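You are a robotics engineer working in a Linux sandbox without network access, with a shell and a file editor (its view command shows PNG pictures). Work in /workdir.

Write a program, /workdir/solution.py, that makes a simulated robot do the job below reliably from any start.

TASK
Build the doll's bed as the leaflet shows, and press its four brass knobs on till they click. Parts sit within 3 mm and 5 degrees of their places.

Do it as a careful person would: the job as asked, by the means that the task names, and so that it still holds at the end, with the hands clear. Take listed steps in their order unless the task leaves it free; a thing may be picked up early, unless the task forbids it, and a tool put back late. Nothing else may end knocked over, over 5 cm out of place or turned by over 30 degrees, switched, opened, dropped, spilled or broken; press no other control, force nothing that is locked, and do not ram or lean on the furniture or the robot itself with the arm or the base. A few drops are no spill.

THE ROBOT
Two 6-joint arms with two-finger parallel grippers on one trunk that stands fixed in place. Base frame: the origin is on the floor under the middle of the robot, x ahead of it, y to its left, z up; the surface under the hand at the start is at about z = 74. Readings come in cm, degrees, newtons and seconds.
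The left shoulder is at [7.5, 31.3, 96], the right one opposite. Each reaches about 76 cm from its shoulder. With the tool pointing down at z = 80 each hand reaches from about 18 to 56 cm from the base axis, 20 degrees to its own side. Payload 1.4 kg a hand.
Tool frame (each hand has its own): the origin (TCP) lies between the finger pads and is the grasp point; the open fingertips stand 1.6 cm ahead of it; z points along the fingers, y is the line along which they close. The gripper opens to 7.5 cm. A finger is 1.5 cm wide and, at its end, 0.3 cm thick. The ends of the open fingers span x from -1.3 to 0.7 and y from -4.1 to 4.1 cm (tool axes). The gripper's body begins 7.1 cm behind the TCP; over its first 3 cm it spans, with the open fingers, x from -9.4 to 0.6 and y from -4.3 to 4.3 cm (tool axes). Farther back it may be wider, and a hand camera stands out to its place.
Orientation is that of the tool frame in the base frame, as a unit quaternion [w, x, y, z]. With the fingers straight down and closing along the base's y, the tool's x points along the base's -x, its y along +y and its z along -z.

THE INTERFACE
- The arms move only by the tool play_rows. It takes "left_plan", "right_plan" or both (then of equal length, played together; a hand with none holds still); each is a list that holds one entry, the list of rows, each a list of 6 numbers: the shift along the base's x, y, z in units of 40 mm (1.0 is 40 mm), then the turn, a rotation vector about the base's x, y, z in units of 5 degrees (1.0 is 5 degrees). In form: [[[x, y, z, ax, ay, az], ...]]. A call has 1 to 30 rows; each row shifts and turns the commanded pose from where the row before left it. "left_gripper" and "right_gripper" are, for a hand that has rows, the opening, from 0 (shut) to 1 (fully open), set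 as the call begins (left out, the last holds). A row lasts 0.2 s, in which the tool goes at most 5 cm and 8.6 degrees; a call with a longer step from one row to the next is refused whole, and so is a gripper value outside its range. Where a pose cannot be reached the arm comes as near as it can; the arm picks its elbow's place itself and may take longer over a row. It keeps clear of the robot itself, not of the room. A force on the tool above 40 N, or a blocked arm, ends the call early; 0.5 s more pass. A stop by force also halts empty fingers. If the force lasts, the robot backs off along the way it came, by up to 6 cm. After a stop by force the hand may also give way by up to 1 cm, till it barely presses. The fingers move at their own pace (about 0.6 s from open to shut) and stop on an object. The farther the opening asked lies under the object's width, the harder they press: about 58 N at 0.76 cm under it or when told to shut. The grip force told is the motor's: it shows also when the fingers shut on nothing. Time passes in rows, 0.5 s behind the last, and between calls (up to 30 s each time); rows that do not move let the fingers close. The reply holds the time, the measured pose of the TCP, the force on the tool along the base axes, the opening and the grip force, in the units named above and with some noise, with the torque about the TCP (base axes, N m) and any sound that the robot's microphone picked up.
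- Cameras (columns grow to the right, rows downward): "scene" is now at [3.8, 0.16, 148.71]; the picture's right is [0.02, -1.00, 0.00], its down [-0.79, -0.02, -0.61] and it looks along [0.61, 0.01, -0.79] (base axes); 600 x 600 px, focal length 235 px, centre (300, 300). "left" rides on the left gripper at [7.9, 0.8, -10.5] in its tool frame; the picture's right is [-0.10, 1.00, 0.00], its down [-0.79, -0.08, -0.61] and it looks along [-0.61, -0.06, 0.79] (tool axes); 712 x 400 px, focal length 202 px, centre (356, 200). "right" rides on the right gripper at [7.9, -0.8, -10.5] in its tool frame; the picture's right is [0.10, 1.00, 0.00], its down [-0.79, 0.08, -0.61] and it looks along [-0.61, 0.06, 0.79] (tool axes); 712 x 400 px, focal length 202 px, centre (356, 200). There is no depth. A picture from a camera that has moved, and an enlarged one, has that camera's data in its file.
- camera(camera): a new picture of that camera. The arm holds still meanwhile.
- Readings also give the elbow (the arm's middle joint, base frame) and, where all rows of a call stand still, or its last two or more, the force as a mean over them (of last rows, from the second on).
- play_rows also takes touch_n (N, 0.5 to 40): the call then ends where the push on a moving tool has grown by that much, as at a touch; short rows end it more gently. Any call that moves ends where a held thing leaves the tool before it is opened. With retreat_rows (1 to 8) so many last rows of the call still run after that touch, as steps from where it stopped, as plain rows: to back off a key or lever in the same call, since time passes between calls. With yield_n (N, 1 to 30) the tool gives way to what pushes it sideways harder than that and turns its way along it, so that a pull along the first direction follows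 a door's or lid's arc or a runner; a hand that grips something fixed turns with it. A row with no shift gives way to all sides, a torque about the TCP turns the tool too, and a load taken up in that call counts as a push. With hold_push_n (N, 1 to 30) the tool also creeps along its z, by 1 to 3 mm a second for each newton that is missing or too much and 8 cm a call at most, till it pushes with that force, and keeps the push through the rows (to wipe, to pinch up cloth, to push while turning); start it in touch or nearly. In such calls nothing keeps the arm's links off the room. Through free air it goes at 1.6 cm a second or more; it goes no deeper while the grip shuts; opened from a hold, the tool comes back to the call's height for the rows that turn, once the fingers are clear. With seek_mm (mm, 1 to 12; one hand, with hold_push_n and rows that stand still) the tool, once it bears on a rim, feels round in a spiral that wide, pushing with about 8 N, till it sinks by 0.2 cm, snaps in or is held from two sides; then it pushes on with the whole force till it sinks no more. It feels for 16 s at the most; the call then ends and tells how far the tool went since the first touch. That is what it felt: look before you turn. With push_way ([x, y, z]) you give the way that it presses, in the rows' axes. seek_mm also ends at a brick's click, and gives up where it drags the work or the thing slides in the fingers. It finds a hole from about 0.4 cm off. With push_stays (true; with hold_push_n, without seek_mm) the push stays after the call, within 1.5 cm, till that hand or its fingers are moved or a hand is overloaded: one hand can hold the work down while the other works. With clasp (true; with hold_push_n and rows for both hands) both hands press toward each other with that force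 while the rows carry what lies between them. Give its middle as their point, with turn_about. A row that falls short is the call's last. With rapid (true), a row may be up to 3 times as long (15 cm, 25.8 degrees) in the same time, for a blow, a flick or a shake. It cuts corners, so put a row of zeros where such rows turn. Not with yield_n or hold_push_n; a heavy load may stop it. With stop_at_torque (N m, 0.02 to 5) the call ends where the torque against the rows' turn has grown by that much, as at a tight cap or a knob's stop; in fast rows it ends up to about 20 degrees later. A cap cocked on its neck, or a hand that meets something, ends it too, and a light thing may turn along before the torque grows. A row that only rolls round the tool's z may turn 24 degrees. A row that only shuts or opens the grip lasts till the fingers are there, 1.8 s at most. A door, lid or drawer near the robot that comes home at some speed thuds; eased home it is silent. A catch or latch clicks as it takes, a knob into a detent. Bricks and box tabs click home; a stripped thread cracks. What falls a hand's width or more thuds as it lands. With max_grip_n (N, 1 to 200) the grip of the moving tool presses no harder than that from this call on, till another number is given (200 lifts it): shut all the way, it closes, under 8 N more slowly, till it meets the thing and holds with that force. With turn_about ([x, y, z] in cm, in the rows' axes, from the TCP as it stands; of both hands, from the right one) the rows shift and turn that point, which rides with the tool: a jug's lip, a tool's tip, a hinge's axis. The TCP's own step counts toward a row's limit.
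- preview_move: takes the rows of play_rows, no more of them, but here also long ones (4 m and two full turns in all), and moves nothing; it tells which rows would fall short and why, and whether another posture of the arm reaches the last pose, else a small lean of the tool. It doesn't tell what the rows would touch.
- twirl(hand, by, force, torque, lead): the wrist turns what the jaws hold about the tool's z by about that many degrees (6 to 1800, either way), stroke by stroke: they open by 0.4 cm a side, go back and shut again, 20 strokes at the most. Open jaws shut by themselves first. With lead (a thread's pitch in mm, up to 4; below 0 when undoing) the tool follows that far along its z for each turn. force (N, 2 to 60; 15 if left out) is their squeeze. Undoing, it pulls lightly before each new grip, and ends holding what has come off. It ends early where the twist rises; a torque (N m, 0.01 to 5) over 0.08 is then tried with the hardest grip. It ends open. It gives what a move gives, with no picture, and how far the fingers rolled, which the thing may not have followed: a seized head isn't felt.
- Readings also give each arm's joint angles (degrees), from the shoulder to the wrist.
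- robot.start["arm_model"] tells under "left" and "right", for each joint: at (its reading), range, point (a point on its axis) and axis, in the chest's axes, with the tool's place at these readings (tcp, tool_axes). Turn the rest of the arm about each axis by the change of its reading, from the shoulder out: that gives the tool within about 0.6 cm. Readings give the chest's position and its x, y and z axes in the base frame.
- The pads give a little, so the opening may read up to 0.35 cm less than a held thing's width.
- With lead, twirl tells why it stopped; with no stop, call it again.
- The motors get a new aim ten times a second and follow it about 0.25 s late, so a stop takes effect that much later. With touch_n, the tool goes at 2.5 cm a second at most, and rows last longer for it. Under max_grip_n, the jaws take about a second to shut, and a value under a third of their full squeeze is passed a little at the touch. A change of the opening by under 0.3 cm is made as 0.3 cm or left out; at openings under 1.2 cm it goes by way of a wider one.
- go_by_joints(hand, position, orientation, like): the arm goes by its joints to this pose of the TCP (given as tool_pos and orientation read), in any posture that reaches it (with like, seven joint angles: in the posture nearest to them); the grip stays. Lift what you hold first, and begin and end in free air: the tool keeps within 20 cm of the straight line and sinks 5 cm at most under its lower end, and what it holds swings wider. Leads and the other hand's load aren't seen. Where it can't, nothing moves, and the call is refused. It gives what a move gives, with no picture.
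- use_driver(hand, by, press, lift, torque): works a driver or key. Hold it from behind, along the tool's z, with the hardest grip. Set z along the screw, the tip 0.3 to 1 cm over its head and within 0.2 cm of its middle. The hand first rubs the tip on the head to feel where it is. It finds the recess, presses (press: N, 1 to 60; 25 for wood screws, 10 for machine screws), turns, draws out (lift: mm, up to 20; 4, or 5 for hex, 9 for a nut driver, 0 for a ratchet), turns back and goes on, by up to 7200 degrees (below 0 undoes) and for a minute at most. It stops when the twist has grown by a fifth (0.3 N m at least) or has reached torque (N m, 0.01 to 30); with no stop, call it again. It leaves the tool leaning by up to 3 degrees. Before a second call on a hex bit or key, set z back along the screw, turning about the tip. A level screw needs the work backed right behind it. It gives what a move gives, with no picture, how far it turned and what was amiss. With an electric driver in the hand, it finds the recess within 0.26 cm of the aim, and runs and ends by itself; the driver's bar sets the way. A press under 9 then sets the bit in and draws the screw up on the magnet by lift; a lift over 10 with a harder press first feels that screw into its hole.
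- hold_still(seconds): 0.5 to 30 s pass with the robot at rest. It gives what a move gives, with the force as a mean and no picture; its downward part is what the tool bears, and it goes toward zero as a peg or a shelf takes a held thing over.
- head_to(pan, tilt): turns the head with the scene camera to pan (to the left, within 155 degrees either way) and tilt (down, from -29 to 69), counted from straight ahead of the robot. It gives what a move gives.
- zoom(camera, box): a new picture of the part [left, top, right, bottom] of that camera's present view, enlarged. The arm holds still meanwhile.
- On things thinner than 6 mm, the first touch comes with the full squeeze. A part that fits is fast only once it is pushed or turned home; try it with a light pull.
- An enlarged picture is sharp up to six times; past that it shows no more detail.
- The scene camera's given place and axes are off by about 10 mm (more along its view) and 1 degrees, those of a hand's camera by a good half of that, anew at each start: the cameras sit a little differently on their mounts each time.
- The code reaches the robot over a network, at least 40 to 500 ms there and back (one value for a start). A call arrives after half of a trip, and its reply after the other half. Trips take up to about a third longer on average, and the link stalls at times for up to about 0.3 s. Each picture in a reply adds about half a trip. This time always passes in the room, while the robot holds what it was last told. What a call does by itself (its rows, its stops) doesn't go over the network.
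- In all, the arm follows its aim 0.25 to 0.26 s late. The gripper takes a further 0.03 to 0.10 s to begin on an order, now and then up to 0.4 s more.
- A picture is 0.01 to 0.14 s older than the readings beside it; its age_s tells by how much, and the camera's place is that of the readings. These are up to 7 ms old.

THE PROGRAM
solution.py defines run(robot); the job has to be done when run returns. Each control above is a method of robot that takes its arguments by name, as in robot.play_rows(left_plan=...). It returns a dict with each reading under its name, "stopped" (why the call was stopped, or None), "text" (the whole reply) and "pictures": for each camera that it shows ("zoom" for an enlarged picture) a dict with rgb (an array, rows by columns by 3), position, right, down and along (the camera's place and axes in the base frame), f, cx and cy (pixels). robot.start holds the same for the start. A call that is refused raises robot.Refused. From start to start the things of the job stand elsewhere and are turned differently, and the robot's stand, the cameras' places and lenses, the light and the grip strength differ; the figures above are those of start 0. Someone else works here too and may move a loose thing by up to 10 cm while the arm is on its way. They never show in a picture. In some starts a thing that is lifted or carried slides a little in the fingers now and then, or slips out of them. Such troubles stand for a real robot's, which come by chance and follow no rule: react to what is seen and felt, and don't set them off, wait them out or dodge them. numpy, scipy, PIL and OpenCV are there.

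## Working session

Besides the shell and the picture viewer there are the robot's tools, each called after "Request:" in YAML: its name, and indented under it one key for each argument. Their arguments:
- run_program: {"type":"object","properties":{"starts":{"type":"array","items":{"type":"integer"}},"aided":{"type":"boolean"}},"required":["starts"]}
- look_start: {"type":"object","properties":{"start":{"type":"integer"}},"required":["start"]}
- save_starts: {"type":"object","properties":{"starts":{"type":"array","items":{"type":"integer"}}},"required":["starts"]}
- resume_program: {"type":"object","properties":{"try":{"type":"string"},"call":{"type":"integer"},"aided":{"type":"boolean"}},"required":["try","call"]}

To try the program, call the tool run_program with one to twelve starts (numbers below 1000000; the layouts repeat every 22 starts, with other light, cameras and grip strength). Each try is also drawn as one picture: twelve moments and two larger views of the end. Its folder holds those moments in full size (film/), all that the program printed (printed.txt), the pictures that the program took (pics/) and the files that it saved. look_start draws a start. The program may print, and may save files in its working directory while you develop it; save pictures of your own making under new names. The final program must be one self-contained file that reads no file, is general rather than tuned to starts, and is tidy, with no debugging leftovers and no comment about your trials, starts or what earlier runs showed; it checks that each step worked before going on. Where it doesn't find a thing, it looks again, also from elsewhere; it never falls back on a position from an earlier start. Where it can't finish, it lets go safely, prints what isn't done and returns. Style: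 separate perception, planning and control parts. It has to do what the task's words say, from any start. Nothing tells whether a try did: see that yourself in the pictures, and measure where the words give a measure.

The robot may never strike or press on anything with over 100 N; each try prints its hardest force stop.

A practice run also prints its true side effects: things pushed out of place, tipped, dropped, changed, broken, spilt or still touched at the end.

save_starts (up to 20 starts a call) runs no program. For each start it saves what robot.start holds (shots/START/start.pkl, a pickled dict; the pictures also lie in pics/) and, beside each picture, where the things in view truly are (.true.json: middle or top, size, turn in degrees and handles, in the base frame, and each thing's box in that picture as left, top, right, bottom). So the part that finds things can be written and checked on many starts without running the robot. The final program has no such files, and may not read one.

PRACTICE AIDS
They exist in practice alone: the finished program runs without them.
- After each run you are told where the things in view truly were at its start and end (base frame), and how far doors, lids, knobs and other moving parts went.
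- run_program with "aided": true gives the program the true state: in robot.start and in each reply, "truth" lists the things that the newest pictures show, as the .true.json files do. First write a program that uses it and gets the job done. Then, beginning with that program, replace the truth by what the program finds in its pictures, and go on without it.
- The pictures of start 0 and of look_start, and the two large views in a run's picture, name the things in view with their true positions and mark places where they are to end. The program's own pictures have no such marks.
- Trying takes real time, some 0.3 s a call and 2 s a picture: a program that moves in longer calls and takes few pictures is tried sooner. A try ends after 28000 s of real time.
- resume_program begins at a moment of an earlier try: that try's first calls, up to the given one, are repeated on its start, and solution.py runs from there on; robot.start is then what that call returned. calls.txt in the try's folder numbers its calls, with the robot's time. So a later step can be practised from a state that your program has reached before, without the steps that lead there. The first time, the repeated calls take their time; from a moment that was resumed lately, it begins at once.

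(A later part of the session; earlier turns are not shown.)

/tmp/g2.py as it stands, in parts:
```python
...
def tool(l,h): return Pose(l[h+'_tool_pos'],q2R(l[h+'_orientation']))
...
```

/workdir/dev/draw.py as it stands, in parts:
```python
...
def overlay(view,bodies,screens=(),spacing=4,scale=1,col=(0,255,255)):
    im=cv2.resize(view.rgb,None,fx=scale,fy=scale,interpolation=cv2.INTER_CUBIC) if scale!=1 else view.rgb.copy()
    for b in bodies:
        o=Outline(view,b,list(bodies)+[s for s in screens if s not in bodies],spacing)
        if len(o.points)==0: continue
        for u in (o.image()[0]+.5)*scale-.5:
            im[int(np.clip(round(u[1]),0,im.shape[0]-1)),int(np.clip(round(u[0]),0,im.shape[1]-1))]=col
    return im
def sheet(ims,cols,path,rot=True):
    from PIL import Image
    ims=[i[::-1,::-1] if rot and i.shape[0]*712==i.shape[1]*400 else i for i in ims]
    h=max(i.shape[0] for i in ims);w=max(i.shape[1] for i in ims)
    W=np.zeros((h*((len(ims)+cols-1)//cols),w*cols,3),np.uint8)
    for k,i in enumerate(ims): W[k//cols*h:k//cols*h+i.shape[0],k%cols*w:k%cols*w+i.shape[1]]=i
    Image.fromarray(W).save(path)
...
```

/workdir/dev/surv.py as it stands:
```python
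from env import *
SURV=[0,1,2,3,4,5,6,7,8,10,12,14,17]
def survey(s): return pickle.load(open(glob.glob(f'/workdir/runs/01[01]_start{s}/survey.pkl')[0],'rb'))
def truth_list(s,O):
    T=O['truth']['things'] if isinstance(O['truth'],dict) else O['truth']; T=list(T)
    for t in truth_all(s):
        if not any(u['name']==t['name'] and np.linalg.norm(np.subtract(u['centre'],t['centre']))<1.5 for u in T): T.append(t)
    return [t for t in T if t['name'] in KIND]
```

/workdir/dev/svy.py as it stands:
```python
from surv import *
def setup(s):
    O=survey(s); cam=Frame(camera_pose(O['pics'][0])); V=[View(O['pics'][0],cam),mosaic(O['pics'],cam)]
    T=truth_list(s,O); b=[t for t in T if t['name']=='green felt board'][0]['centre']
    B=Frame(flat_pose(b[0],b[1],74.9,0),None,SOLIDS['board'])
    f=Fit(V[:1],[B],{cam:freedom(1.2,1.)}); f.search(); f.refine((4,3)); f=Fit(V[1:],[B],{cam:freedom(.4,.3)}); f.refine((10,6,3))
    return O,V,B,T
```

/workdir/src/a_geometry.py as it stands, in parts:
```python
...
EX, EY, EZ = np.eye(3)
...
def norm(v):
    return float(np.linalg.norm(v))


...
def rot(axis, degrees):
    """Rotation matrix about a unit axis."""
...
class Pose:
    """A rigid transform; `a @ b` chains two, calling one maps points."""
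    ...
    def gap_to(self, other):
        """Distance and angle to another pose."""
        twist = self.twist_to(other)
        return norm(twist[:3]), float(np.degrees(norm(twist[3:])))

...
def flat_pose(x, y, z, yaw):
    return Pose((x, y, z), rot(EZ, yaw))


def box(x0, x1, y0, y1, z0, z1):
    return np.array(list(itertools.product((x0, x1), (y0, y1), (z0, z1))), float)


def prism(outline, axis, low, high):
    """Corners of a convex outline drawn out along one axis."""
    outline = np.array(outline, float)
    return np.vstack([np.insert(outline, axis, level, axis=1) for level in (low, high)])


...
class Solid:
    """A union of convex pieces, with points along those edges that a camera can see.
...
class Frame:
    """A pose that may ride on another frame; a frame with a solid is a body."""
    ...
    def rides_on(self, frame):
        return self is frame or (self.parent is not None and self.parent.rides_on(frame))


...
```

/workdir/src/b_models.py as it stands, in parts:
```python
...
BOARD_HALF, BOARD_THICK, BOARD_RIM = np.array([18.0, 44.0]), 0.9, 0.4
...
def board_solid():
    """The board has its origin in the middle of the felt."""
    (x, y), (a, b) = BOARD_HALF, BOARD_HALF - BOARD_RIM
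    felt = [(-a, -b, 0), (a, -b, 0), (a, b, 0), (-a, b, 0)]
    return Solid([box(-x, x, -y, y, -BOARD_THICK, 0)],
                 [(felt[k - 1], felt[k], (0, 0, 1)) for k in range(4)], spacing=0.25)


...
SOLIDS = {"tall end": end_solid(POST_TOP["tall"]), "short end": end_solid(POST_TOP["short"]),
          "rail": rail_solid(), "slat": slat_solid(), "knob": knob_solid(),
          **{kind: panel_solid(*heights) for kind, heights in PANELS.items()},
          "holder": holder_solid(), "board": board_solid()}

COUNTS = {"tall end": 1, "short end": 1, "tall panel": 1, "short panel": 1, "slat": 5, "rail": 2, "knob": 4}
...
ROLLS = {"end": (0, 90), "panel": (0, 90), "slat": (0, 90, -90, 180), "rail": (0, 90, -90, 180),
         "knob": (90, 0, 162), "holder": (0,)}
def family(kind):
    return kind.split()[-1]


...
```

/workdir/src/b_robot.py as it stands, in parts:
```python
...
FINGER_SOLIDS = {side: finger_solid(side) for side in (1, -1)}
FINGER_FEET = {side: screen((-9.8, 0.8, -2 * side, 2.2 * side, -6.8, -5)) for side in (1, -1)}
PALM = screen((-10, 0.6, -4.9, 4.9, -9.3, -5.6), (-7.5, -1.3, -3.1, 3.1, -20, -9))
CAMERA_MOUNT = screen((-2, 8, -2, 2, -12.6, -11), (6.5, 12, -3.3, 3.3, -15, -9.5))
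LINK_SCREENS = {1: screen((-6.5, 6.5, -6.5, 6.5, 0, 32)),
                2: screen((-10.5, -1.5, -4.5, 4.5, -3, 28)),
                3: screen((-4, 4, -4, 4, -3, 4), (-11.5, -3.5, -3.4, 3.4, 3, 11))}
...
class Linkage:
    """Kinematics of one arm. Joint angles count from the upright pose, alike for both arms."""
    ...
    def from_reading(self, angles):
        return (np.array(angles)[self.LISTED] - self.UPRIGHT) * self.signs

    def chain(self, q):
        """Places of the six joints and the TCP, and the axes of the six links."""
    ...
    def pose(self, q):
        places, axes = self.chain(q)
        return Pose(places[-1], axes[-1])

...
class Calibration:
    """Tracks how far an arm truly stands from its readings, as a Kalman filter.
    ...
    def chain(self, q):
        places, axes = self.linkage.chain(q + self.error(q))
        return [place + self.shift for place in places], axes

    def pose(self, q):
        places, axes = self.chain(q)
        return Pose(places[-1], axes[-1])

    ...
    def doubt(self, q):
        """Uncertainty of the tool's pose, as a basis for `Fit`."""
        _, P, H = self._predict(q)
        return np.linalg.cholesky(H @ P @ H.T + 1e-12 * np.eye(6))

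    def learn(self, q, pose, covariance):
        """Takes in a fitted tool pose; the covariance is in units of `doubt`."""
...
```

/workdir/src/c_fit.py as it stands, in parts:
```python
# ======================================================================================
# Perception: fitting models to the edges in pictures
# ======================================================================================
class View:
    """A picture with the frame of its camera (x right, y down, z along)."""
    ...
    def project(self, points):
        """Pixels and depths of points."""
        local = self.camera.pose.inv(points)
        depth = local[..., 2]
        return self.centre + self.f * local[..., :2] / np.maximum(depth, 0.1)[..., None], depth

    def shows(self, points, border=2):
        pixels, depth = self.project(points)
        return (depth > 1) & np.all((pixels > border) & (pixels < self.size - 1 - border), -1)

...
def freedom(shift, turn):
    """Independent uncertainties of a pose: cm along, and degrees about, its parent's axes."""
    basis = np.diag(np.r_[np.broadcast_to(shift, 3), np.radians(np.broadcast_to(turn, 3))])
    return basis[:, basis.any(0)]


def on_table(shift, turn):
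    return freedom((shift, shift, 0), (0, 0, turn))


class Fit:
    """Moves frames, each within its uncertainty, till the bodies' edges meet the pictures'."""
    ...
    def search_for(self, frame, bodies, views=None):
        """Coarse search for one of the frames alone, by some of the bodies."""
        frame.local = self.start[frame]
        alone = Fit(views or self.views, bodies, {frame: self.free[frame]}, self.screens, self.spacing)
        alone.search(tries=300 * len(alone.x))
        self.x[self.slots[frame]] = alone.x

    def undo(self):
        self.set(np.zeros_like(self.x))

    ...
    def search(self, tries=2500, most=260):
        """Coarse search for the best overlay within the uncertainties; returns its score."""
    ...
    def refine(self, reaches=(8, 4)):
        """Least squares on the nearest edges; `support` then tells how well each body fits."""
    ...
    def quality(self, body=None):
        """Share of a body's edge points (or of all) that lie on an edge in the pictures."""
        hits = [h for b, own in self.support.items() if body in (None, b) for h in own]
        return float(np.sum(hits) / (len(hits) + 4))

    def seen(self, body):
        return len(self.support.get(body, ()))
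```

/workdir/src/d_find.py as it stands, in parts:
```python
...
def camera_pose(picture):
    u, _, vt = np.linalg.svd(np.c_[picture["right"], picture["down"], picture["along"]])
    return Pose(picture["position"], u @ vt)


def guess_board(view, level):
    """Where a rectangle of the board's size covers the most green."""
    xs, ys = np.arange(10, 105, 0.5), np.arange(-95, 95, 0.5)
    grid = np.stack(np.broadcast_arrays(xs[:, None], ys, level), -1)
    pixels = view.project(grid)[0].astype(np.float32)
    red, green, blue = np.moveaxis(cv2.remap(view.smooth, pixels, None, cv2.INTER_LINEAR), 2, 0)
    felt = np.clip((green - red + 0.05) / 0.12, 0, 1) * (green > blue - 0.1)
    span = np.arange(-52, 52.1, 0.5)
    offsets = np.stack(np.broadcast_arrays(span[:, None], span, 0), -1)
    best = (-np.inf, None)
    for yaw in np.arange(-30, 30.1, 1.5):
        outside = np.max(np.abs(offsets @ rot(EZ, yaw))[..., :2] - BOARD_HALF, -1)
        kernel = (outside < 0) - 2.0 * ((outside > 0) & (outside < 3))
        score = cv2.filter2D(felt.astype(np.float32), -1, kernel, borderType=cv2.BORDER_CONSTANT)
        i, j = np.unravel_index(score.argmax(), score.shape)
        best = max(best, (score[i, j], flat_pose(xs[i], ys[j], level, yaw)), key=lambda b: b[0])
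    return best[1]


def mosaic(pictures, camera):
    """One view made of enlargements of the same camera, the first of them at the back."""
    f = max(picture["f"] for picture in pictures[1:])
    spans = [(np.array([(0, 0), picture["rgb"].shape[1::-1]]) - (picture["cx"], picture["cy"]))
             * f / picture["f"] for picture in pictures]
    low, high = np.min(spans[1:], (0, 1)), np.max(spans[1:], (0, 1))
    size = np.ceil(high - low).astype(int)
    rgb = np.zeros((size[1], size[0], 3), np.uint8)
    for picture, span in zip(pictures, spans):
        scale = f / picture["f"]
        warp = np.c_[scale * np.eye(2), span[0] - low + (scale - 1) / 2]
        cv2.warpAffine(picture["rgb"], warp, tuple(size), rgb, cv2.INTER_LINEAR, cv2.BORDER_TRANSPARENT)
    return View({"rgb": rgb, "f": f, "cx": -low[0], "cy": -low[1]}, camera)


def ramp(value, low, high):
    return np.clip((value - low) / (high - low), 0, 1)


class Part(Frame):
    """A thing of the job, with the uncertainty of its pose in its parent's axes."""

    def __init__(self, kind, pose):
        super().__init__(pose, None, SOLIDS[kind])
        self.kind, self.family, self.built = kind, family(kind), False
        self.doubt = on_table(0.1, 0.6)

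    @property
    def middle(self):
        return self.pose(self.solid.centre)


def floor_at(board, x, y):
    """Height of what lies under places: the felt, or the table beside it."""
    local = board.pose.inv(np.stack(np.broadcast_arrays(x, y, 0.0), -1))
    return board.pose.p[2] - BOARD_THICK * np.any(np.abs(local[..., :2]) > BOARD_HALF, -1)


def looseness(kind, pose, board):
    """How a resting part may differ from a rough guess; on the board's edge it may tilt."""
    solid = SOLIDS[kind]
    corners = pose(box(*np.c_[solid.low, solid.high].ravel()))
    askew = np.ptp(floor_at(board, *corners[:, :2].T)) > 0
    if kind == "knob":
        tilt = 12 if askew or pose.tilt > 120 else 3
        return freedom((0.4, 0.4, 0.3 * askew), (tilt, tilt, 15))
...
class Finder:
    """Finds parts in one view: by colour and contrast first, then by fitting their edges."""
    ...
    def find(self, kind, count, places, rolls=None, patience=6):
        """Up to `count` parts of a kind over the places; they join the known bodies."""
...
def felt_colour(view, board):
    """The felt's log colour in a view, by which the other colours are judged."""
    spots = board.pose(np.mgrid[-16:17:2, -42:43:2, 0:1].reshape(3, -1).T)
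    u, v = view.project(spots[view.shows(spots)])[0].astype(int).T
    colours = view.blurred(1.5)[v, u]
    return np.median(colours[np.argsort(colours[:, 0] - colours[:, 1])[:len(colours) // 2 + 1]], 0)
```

```bash
cd /workdir; cat > src/e_world.py <<'E'


# ======================================================================================
# Perception: the model of the world, kept up to date by looks
# ======================================================================================

class ArmModel:
    """Where one arm, its fingers and its camera truly stand."""

    def __init__(self, drive, picture):
        self.drive, self.side, self.linkage = drive, drive.side, drive.linkage
        self.calibration = Calibration(self.linkage)
        self.tool = Frame(self.linkage.pose(drive.q))
        self.camera = Frame(self.tool.pose.inv @ camera_pose(picture), self.tool)
        self.fingers = {s: Frame(Pose(), self.tool, solid) for s, solid in FINGER_SOLIDS.items()}
        self.links = {k: Frame(Pose(), None, solid) for k, solid in LINK_SCREENS.items()}
        self.bodies = [*self.fingers.values(), *self.links.values(),
                       *(Frame(Pose(), self.fingers[s], solid) for s, solid in FINGER_FEET.items()),
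                       Frame(Pose(), self.tool, PALM), Frame(Pose(), self.tool, CAMERA_MOUNT)]
        self.update()

    def update(self):
        self.q, self.opening = self.drive.q, self.drive.reading("width")
        places, axes = self.calibration.chain(self.q)
        self.tool.local = Pose(places[-1], axes[-1])
        for k, link in self.links.items():
            link.local = Pose(places[k], axes[k])
        for side, finger in self.fingers.items():
            finger.local = Pose((0, side * self.opening / 2, 0))

    def fit_camera(self, pictures):
        """Finds how the camera sits on the hand from the open fingers in its pictures."""
        views = [View(picture, self.camera) for picture in pictures]
        fit = Fit(views, self.fingers.values(), {self.camera: freedom(0.6, 0.4)}, spacing=5)
        fit.search()
        fit.refine((5, 3, 2))


class World:
    """The board, the parts, the arms and the cameras. Places count from the board as first seen."""

    BOARD_LEVEL = 74.9
    WORK_AREA = box(-25, 23, -56, 62, -1, 5)
    BED_DOUBT = on_table(0.15, 0.5)

    def __init__(self, link, drives):
        self.link = link
        self.start_pictures = link.readings["pictures"]
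        self.arms = [ArmModel(drive, self.start_pictures[drive.side]) for drive in drives]
        self.scene = Frame(camera_pose(self.start_pictures["scene"]))
        self.board = Frame(Pose(), None, SOLIDS["board"])
        self.bed = Frame(Pose())
        self.parts, self.holder, self.felt = [], None, {}

    def update(self):
        for arm in self.arms:
            arm.update()

    @property
    def things(self):
        return self.parts + [self.holder] * (self.holder is not None)

    @property
    def screens(self):
        return [body for arm in self.arms for body in arm.bodies]

    def loose(self, kind=None):
        return [part for part in self.parts if not part.built and kind in (None, part.kind)]

    def missing(self, kind):
        return COUNTS[kind] - sum(part.kind == kind for part in self.parts)

    def picture(self, name, camera, points=None, most=6.0):
        """A camera's picture, enlarged as far as these points allow."""
        wide = View(self.start_pictures[name], camera) if points is not None else None
        if wide is not None and (wide.project(points)[1] > 1).any():
            pixels, depth = wide.project(points)
            pixels = np.clip(pixels[depth > 1], 0, wide.size)
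            share = max(np.max(np.ptp(pixels, axis=0) / wide.size), 1 / most)
            if share < 0.8:
                half = share * wide.size / 2
                middle = np.clip((pixels.min(0) + pixels.max(0)) / 2, half, wide.size - half)
                return self.link.picture(name, np.r_[middle - half, middle + half])
        return self.link.picture(name)

    def scene_view(self, points):
        return View(self.picture("scene", self.scene, points), self.scene)

    def hand_view(self, arm, points=None):
        self.update()
        return View(self.picture(arm.side, arm.camera, points, most=3.5), arm.camera)

    def overview(self, wide):
        """The whole work area, put together from enlargements of the scene camera."""
        tiles = [self.picture("scene", self.scene, self.board.pose(box(-25, 23, y, y + 43, -1, 5)))
                 for y in (-57, -19, 19)]
        return mosaic([wide] + tiles, self.scene)

    def first_survey(self):
        """Finds the board, fits the scene camera to it, and finds the parts."""
        wide = self.link.picture("scene")
        view = View(wide, self.scene)
        self.board.local = guess_board(view, self.BOARD_LEVEL)
        fit = Fit([view], [self.board], {self.board: on_table(2.0, 2.0), self.scene: freedom((0, 0, 1.2), 1.0)})
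        fit.search()
        fit.refine((4, 3))
        view = self.overview(wide)
        fit = Fit([view], [self.board], {self.board: on_table(0.5, 0.5), self.scene: freedom((0, 0, 0.6), 0.5)})
        if fit.refine((10, 6, 3)).quality() < 0.45:
            return False
        self.find_missing(view)
        free = {thing: thing.doubt for thing in self.things}
        Fit([view], self.things + [self.board], {**free, self.scene: freedom(0.3, 0.2)}, self.screens).refine()
        return True

    def survey(self):
        """Checks all parts in an overview and looks for those that aren't where they were."""
        view = self.overview(self.link.picture("scene"))
        self.fit([view], suspects={self.bed: on_table(0.6, 2)})
        self.find_missing(view, every_way=True)

    def find_missing(self, view, every_way=False):
        """Looks through one view for the parts whose places aren't known."""
        self.update()
        if not any(map(self.missing, COUNTS)) and self.holder:
            return
        if view.camera not in self.felt:
            self.felt[view.camera] = felt_colour(view, self.board)
        finder = Finder(view, self.board, self.things + self.screens, self.felt[view.camera])
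        low, high = self.WORK_AREA[0], self.WORK_AREA[-1]
        places = self.board.pose(np.mgrid[low[0]:high[0]:0.55, low[1]:high[1]:0.55, 0:1].reshape(3, -1).T)
        places = places[view.shows(places, -20)][:, :2]
        for usual in (True, False) if every_way else (True,):
            for kind in filter(self.missing, COUNTS):
                rolls = ROLLS[family(kind)][:1] if usual else ROLLS[family(kind)][1:2]
                if usual or kind != "knob":
                    self.parts += finder.find(kind, self.missing(kind), places, rolls)
        panels = [part.pose for part in self.parts if part.family == "panel" and part.pose.tilt < 20]
        if self.holder is None and len(panels) == 2:
            middle = (panels[0].p + panels[1].p) / 2
            self.holder = Part("holder", flat_pose(*middle[:2], self.board.pose.p[2], panels[0].yaw))
        for part in self.loose():
            if part.parent is None:
                part.doubt = looseness(part.kind, part.pose, self.board) * 0.15

    def fit(self, views, arm=None, suspects=None):
        """Fits the model to new views. `suspects` are frames that may be off by more than usual.

        The arm's calibration learns from it, and loose parts that aren't there are struck off.
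        """
        self.update()
        suspects = suspects or {}
        things = [t for t in self.things if t in suspects or any(
            view.shows(t.pose(t.solid.balls[:, :3])).any() for view in views)]
        free = {thing: thing.doubt for thing in things}
        free.update({self.bed: self.BED_DOUBT, self.scene: freedom(0.06, 0.04), **suspects})
        scene = self.scene.local
        if arm:
            free[arm.tool] = arm.calibration.doubt(arm.q)
        fit = Fit(views, things + [self.board], free, self.things + self.screens)
        if arm:
            fixed = [b for b in fit.bodies if not b.rides_on(arm.tool)]
            fit.search_for(arm.tool, fixed, [view for view in views if view.camera is arm.camera])
        for frame in suspects:
            fit.search_for(frame, [thing for thing in things if thing.rides_on(frame)])
        fit.refine((7, 4, 3))
        self.scene.local = scene
        if fit.quality() < 0.35:
            fit.undo()
        elif arm:
            slot = fit.slots[arm.tool]
            arm.calibration.learn(arm.q, arm.tool.pose, fit.covariance[slot, slot])
        self.update()
        if fit.quality() >= 0.35:
            self.parts = [part for part in self.parts if part.parent is not None
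                          or fit.seen(part) < 20 or fit.quality(part) > 0.33]
        return fit
E
cat > /tmp/w.py <<'E'
import sys; sys.path.insert(0,'/workdir/dev')
from svy import *
class FD:
    def __init__(s,side,st): s.side=side; s.linkage=Linkage(st['arm_model'][side],st['chest position']); s.q=s.linkage.from_reading(st[side+'_joint angles'])
    def reading(s,n): return 7.5
class FL:
    def __init__(s,O): s.readings=O['start']; s.P=list(O['pics'])
    def picture(s,n,b=None): return s.P.pop(0)
def world(s):
    O=survey(s); D=[FD(h,O['start']) for h in('left','right')]; W=World(FL(O),D)
    for a,d in zip(W.arms,D):
        a.fit_camera([W.start_pictures[a.side]]+[h['pic'] for h in O['hand'] if h['side']==a.side][:1]); d.q=d.linkage.from_reading(O['last'][a.side+'_joint angles'])
    ok=W.first_survey(); return O,W,ok
if __name__=='__main__':
  for s in ([int(a) for a in sys.argv[1:]] or SURV):
    t0=time.time(); O,W,ok=world(s); out=f'{s} {ok} n={len(W.parts)} {time.time()-t0:.1f}s'
    for h in O['hand']:
        a=W.arms[h['side']=='right']; rest=a.drive.q; a.drive.q=h['q']; a.update(); p0=a.tool.pose; d=a.calibration.doubt(a.q); t0=time.time()
        v=View(h['pic'],a.camera); f=W.fit([v],a); g=p0.gap_to(a.tool.pose); W.find_missing(v)
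        out+=f' | q{f.quality():.2f} d{norm(d[:3]):.1f} e{g[0]:.1f},{g[1]:.1f} n{len(W.parts)} {time.time()-t0:.1f}s'; a.drive.q=rest
    print(out)
E
python /tmp/w.py
```

```text
0 True n=15 5.1s | q0.78 d3.2 e1.2,5.0 n15 0.2s | q0.77 d0.5 e0.1,0.4 n15 0.2s | q0.85 d3.3 e1.3,3.6 n15 0.2s | q0.85 d0.5 e0.3,0.7 n15 0.2s
1 True n=15 4.5s | q0.80 d3.3 e0.8,3.7 n15 0.2s | q0.82 d0.4 e0.3,0.3 n15 0.2s | q0.82 d3.3 e0.8,5.3 n15 0.2s | q0.84 d0.7 e0.2,0.4 n15 0.2s
2 True n=15 4.5s | q0.82 d3.2 e0.6,3.7 n15 0.2s | q0.81 d0.4 e0.2,0.1 n15 0.2s | q0.82 d3.3 e0.8,4.5 n15 0.2s | q0.81 d0.6 e0.1,0.3 n15 0.2s
3 True n=15 5.0s | q0.78 d3.2 e0.6,3.3 n15 0.2s | q0.77 d0.6 e0.4,0.3 n15 0.2s | q0.82 d3.3 e1.3,3.6 n15 0.2s | q0.80 d0.4 e0.6,0.2 n15 0.2s
4 True n=15 4.8s | q0.80 d3.3 e1.2,6.6 n15 0.2s | q0.83 d0.3 e0.1,0.6 n15 0.2s | q0.77 d3.2 e0.7,4.2 n15 0.2s | q0.75 d0.8 e0.8,0.3 n15 0.2s
5 True n=15 5.8s | q0.78 d3.2 e1.4,2.9 n15 0.2s | q0.81 d0.9 e0.3,0.8 n15 0.2s | q0.83 d3.3 e0.6,2.9 n15 0.2s | q0.82 d0.2 e0.1,0.4 n15 0.2s
6 True n=15 5.0s | q0.72 d3.2 e1.0,5.0 n15 0.2s | q0.72 d0.6 e0.2,0.5 n15 0.2s | q0.85 d3.3 e0.6,3.0 n15 0.2s | q0.81 d0.4 e0.2,0.4 n15 0.2s
7 True n=15 5.2s | q0.75 d3.2 e1.7,4.6 n15 0.2s | q0.80 d0.5 e0.4,0.7 n15 0.2s | q0.69 d3.2 e1.2,5.8 n15 0.2s | q0.74 d0.6 e1.0,0.7 n15 0.2s
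8 True n=14 5.9s | q0.81 d3.2 e2.0,4.2 n14 0.7s | q0.86 d0.3 e0.2,0.4 n14 0.6s | q0.80 d3.2 e2.2,3.3 n14 0.6s | q0.80 d0.9 e0.3,1.5 n15 0.3s
10 True n=7 6.3s | q0.32 d3.2 e0.0,0.0 n7 17.8s | q0.44 d3.2 e4.9,7.5 n11 3.7s | q0.60 d3.2 e4.8,1.6 n10 12.4s | q0.58 d0.7 e1.7,1.7 n12 2.5s
12 True n=15 4.5s | q0.81 d3.2 e0.5,2.6 n15 0.2s | q0.81 d0.4 e0.2,0.3 n15 0.2s | q0.80 d3.2 e0.6,2.0 n15 0.2s | q0.76 d0.7 e0.4,0.3 n15 0.2s
14 True n=15 5.0s | q0.77 d3.3 e1.3,2.4 n15 0.2s | q0.78 d0.8 e0.2,0.8 n15 0.2s | q0.84 d3.3 e0.9,3.6 n15 0.2s | q0.82 d0.3 e0.1,0.4 n15 0.2s
17 True n=15 4.6s | q0.72 d3.2 e1.8,4.3 n15 0.2s | q0.76 d0.5 e0.8,0.1 n15 0.2s | q0.81 d3.3 e1.4,2.2 n15 0.2s | q0.77 d0.6 e0.6,0.4 n15 0.2s
```

```bash
cd /workdir; cat > /tmp/w2.py <<'E'
import sys; sys.path.insert(0,'/workdir/dev'); sys.path.insert(0,'/tmp')
from w import *
for s in SURV:
    O=survey(s); cam=Frame(camera_pose(O['pics'][0])); v=View(O['pics'][0],cam); B=Frame(guess_board(v,74.9),None,SOLIDS['board']); g=B.pose
    b=[t for t in truth_list(s,O) if t['name']=='green felt board'][0]['centre']
    f=Fit([v],[B],{B:on_table(2,2),cam:freedom((0,0,1.2),1.)}); sc=f.search(); f.refine((4,3)); q1=f.quality()
    m=mosaic(O['pics'],cam); f2=Fit([m],[B],{B:on_table(.5,.5),cam:freedom((0,0,.6),.5)}); f2.refine((10,6,3))
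    print(s,g.p[:2]-b[:2],round(g.yaw,1),'->',B.pose.p[:2]-b[:2],round(B.pose.yaw,1),f.x,f'{sc:.2f} {q1:.2f} {f2.quality():.2f}')
    if s==10: sheet([overlay(m,[B],col=(255,0,255))],1,'/tmp/a.png')
E
python /tmp/w2.py
```

```text
0 [1.5 0.5] 0.0 -> [1.05 0.31] -0.0 [ 0.52 -0.32  0.13  0.81  0.11 -0.61  0.07] 0.53 0.88 0.93
1 [ 0.  -1.5] 0.0 -> [-0.06 -0.91] -0.8 [ 0.7   0.35 -0.56 -0.18  0.45 -0.94  0.08] 0.48 0.80 0.90
2 [0. 0.] 0.0 -> [ 0.26 -0.06] -0.6 [ 0.42  0.11 -0.44  0.22 -0.1  -0.43  0.16] 0.48 0.86 0.90
3 [-0.5 -0.5] 0.0 -> [-0.32  0.13] -0.7 [ 0.45  0.17 -0.2  -1.39  0.42 -0.95  0.04] 0.46 0.87 0.88
4 [ 2.  -0.5] 0.0 -> [ 0.79 -0.11] 0.4 [-0.11  0.14  0.19 -0.47  0.33 -0.11 -0.14] 0.43 0.84 0.88
5 [-0.5  1.5] 0.0 -> [0.48 0.68] 0.3 [ 1.16 -0.52  0.33  0.73 -0.35 -1.71  0.19] 0.48 0.86 0.95
6 [-1.5 -0.5] 0.0 -> [-0.67  0.21] -0.1 [ 1.18  0.18  0.05 -0.99  0.32 -1.82 -0.05] 0.49 0.86 0.88
7 [-0.5  0. ] 0.0 -> [-2.71  0.06] 0.1 [-0.87 -0.08  0.06  1.5   0.13 -0.93  0.01] 0.47 0.69 0.54
8 [ 0.  -1.5] 0.0 -> [ 1.44 -1.03] -0.4 [ 1.77  0.11 -0.36  0.51  0.17 -0.94 -0.18] 0.45 0.79 0.83
10 [-1.5  2.5] 0.0 -> [-9.19  3.15] 0.2 [-2.49  0.19  0.04 -0.86 -0.4   2.21  0.05] 0.45 0.71 0.60
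12 [ 0.5 -2.5] 0.0 -> [ 0.65 -0.05] -0.3 [ 1.1   0.92 -0.05  0.2   1.12 -1.54 -0.45] 0.47 0.82 0.89
14 [1.  3.5] 0.0 -> [-0.09  1.25] 0.3 [ 0.06 -0.82  0.05 -0.58 -1.01 -0.37  0.35] 0.47 0.88 0.91
17 [-1.5 -1.5] 0.0 -> [-0.86 -1.04] -0.1 [ 0.95  0.05  0.11 -0.13  0.08 -1.22 -0.08] 0.56 0.88 0.92
```

View /tmp/a.png

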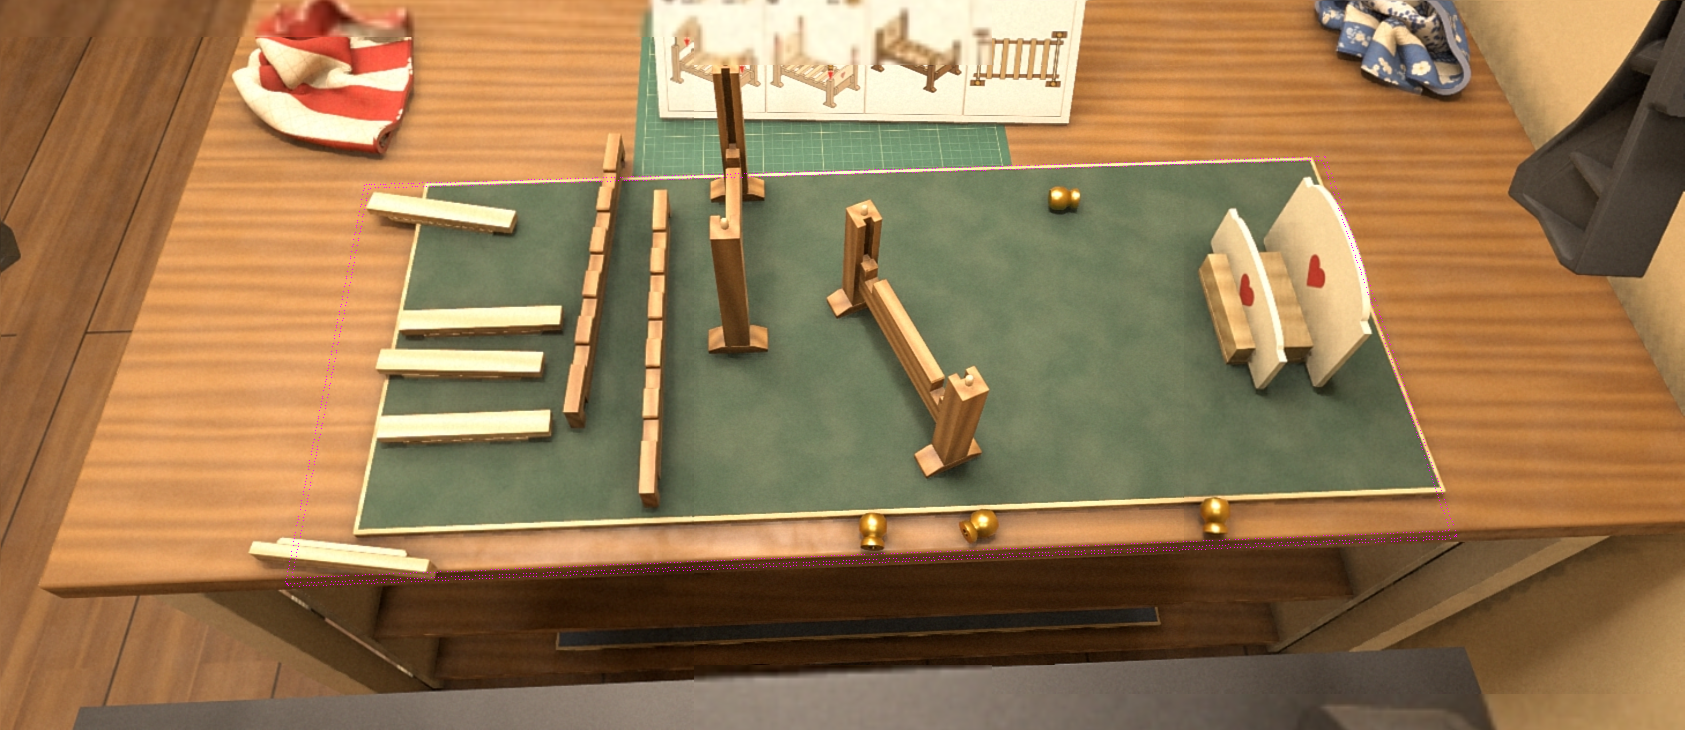

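```bash
cd /workdir; python - <<'E'
s=open('src/d_find.py').read()
a=s.index('def guess_board'); b=s.index('def mosaic')
s=s[:a]+'''def ramp(value, low, high):
    return np.clip((value - low) / (high - low), 0, 1)


def green_view(picture, camera):
    """A view that shows only what is green."""
    red, green, blue = np.moveaxis(View(picture, camera).smooth, 2, 0)
    shade = 60 + 120 * ramp(green - red, -0.08, 0.04) * (green > blue - 0.1)
    return View({**picture, "rgb": np.dstack([shade] * 3).astype(np.uint8)}, camera)


def guess_board(green, level):
    """Where a rectangle of the board's size covers the most green."""
    xs, ys = np.arange(10, 105, 0.5), np.arange(-95, 95, 0.5)
    grid = np.stack(np.broadcast_arrays(xs[:, None], ys, level), -1)
    felt = cv2.remap(green.rgb[..., 0], green.project(grid)[0].astype(np.float32), None, cv2.INTER_LINEAR)
    felt = ramp(felt.astype(np.float32), 60, 180)
    span = np.arange(-52, 52.1, 0.5)
    offsets = np.stack(np.broadcast_arrays(span[:, None], span, 0), -1)
    guesses = []
    for yaw in np.arange(-30, 30.1, 1.5):
        outside = np.max(np.abs(offsets @ rot(EZ, yaw))[..., :2] - BOARD_HALF, -1)
        kernel = (outside < 0) - 2.0 * ((outside > 0) & (outside < 3))
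        score = cv2.filter2D(felt, -1, kernel, borderType=cv2.BORDER_CONSTANT)
        i, j = np.unravel_index(score.argmax(), score.shape)
        guesses.append((score[i, j], flat_pose(xs[i], ys[j], level, yaw)))
    return max(guesses, key=first)[1]


'''+s[b:]
s=s.replace('''def ramp(value, low, high):
    return np.clip((value - low) / (high - low), 0, 1)


class Part''','class Part')
open('src/d_find.py','w').write(s)
s=open('src/b_models.py').read()
s=s.replace('''"board": board_solid()}''','''"board": board_solid(),
          "felt": Solid([prism(box(-1, 1, -1, 1, 0, 0)[::2, :2] * (BOARD_HALF - BOARD_RIM), 2, -0.05, 0)],
                        spacing=0.25)}''')
open('src/b_models.py','w').write(s)
s=open('src/e_world.py').read()
a=s.index('        view = View(wide, self.scene)'); b=s.index('        self.find_missing(view)\n')
s=s[:a]+'''        green = green_view(wide, self.scene)
        self.board.local = guess_board(green, self.BOARD_LEVEL)
        free = {self.board: on_table(1.5, 1.5), self.scene: freedom((0, 0, 1.2), 1.0)}
        fit = Fit([green], [Frame(Pose(), self.board, SOLIDS["felt"])], free)
        fit.search()
        fit.refine((4, 3))
        view = self.overview(wide)
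        if Fit([view], [self.board], free).refine((8, 5, 3)).quality() < 0.5:
            return False
'''+s[b:]
open('src/e_world.py','w').write(s)
E
cat > /tmp/w2.py <<'E'
import sys; sys.path.insert(0,'/workdir/dev'); sys.path.insert(0,'/tmp')
from w import *
for s in SURV:
    O=survey(s); cam=Frame(camera_pose(O['pics'][0])); v=green_view(O['pics'][0],cam); B=Frame(guess_board(v,74.9),None,SOLIDS['board']); g=B.pose
    b=[t for t in truth_list(s,O) if t['name']=='green felt board'][0]['centre']
    free={B:on_table(1.5,1.5),cam:freedom((0,0,1.2),1.)}
    f=Fit([v],[Frame(Pose(),B,SOLIDS['felt'])],free); sc=f.search(); f.refine((4,3)); q1=f.quality(); g=B.pose
    m=mosaic(O['pics'],cam); f2=Fit([m],[B],free); f2.refine((8,5,3))
    print(s,g.p[:2]-b[:2],round(g.yaw,1),'->',B.pose.p[:2]-b[:2],round(B.pose.yaw,1),f2.x,f'{sc:.2f} {q1:.2f} {f2.quality():.2f}')
E
python /tmp/w2.py; python /tmp/w.py 7 10
```

```text
0 [1.6  0.08] 0.0 -> [1.04 0.3 ] -0.1 [-0.37  0.15 -0.07  0.07  0.2   0.4  -0.03] 0.58 0.81 0.93
1 [ 0.57 -1.62] -0.4 -> [-0.08 -0.89] -0.7 [-0.43  0.49 -0.21 -0.3   0.45  0.25 -0.11] 0.47 0.77 0.90
2 [0.2  0.27] -0.7 -> [ 0.26 -0.03] -0.5 [ 0.04 -0.2   0.1  -0.1  -0.19 -0.05  0.05] 0.53 0.82 0.90
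3 [0.31 0.06] -0.6 -> [-0.32  0.17] -0.6 [-0.42  0.07 -0.   -0.1   0.14  0.3  -0.06] 0.52 0.80 0.88
4 [ 1.95 -0.5 ] 0.4 -> [ 0.76 -0.17] 0.3 [-0.79  0.22 -0.11 -0.01  0.21  0.67  0.04] 0.45 0.73 0.88
5 [0.32 0.97] 0.3 -> [0.42 0.79] 0.4 [ 0.07 -0.12  0.08 -0.21 -0.11 -0.13  0.02] 0.51 0.83 0.95
6 [-0.69 -0.44] 0.2 -> [-0.69  0.24] -0.1 [ 0.    0.46 -0.21 -0.5   0.53 -0.16 -0.1 ] 0.53 0.80 0.88
7 [1.81 0.12] 0.3 -> [0.85 0.18] 0.2 [-0.64  0.04 -0.04 -0.16  0.11  0.54  0.  ] 0.48 0.79 0.92
8 [ 4.09 -1.45] -0.5 -> [ 1.41 -0.99] -0.4 [-1.79  0.31  0.08 -0.18  0.04  1.43  0.19] 0.44 0.79 0.83
10 [2.59 0.69] -0.1 -> [0.59 0.59] 0.1 [-1.33 -0.07  0.12 -0.17 -0.12  1.08  0.1 ] 0.49 0.78 0.90
12 [ 1.36 -0.93] 0.2 -> [0.63 0.05] -0.3 [-0.48  0.65 -0.34  0.1   0.65  0.43 -0.14] 0.52 0.74 0.89
14 [-0.01  2.02] 0.2 -> [-0.13  1.32] 0.5 [-0.08 -0.46  0.2   0.06 -0.45  0.11  0.13] 0.52 0.82 0.91
17 [-1.2  -1.59] 0.2 -> [-0.88 -1.04] -0.1 [ 0.21  0.36 -0.22 -0.06  0.44 -0.15 -0.07] 0.61 0.83 0.92
7 True n=15 4.4s | q0.83 d3.2 e1.4,4.0 n15 0.2s | q0.83 d0.5 e0.3,0.2 n15 0.2s | q0.76 d3.2 e1.0,6.2 n15 0.2s | q0.76 d0.6 e1.0,0.3 n15 0.2s
10 True n=15 4.3s | q0.78 d3.2 e1.1,5.2 n15 0.2s | q0.79 d0.4 e0.3,0.2 n15 0.2s | q0.84 d3.2 e1.1,2.6 n15 0.2s | q0.82 d0.7 e0.2,0.4 n15 0.2s
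```

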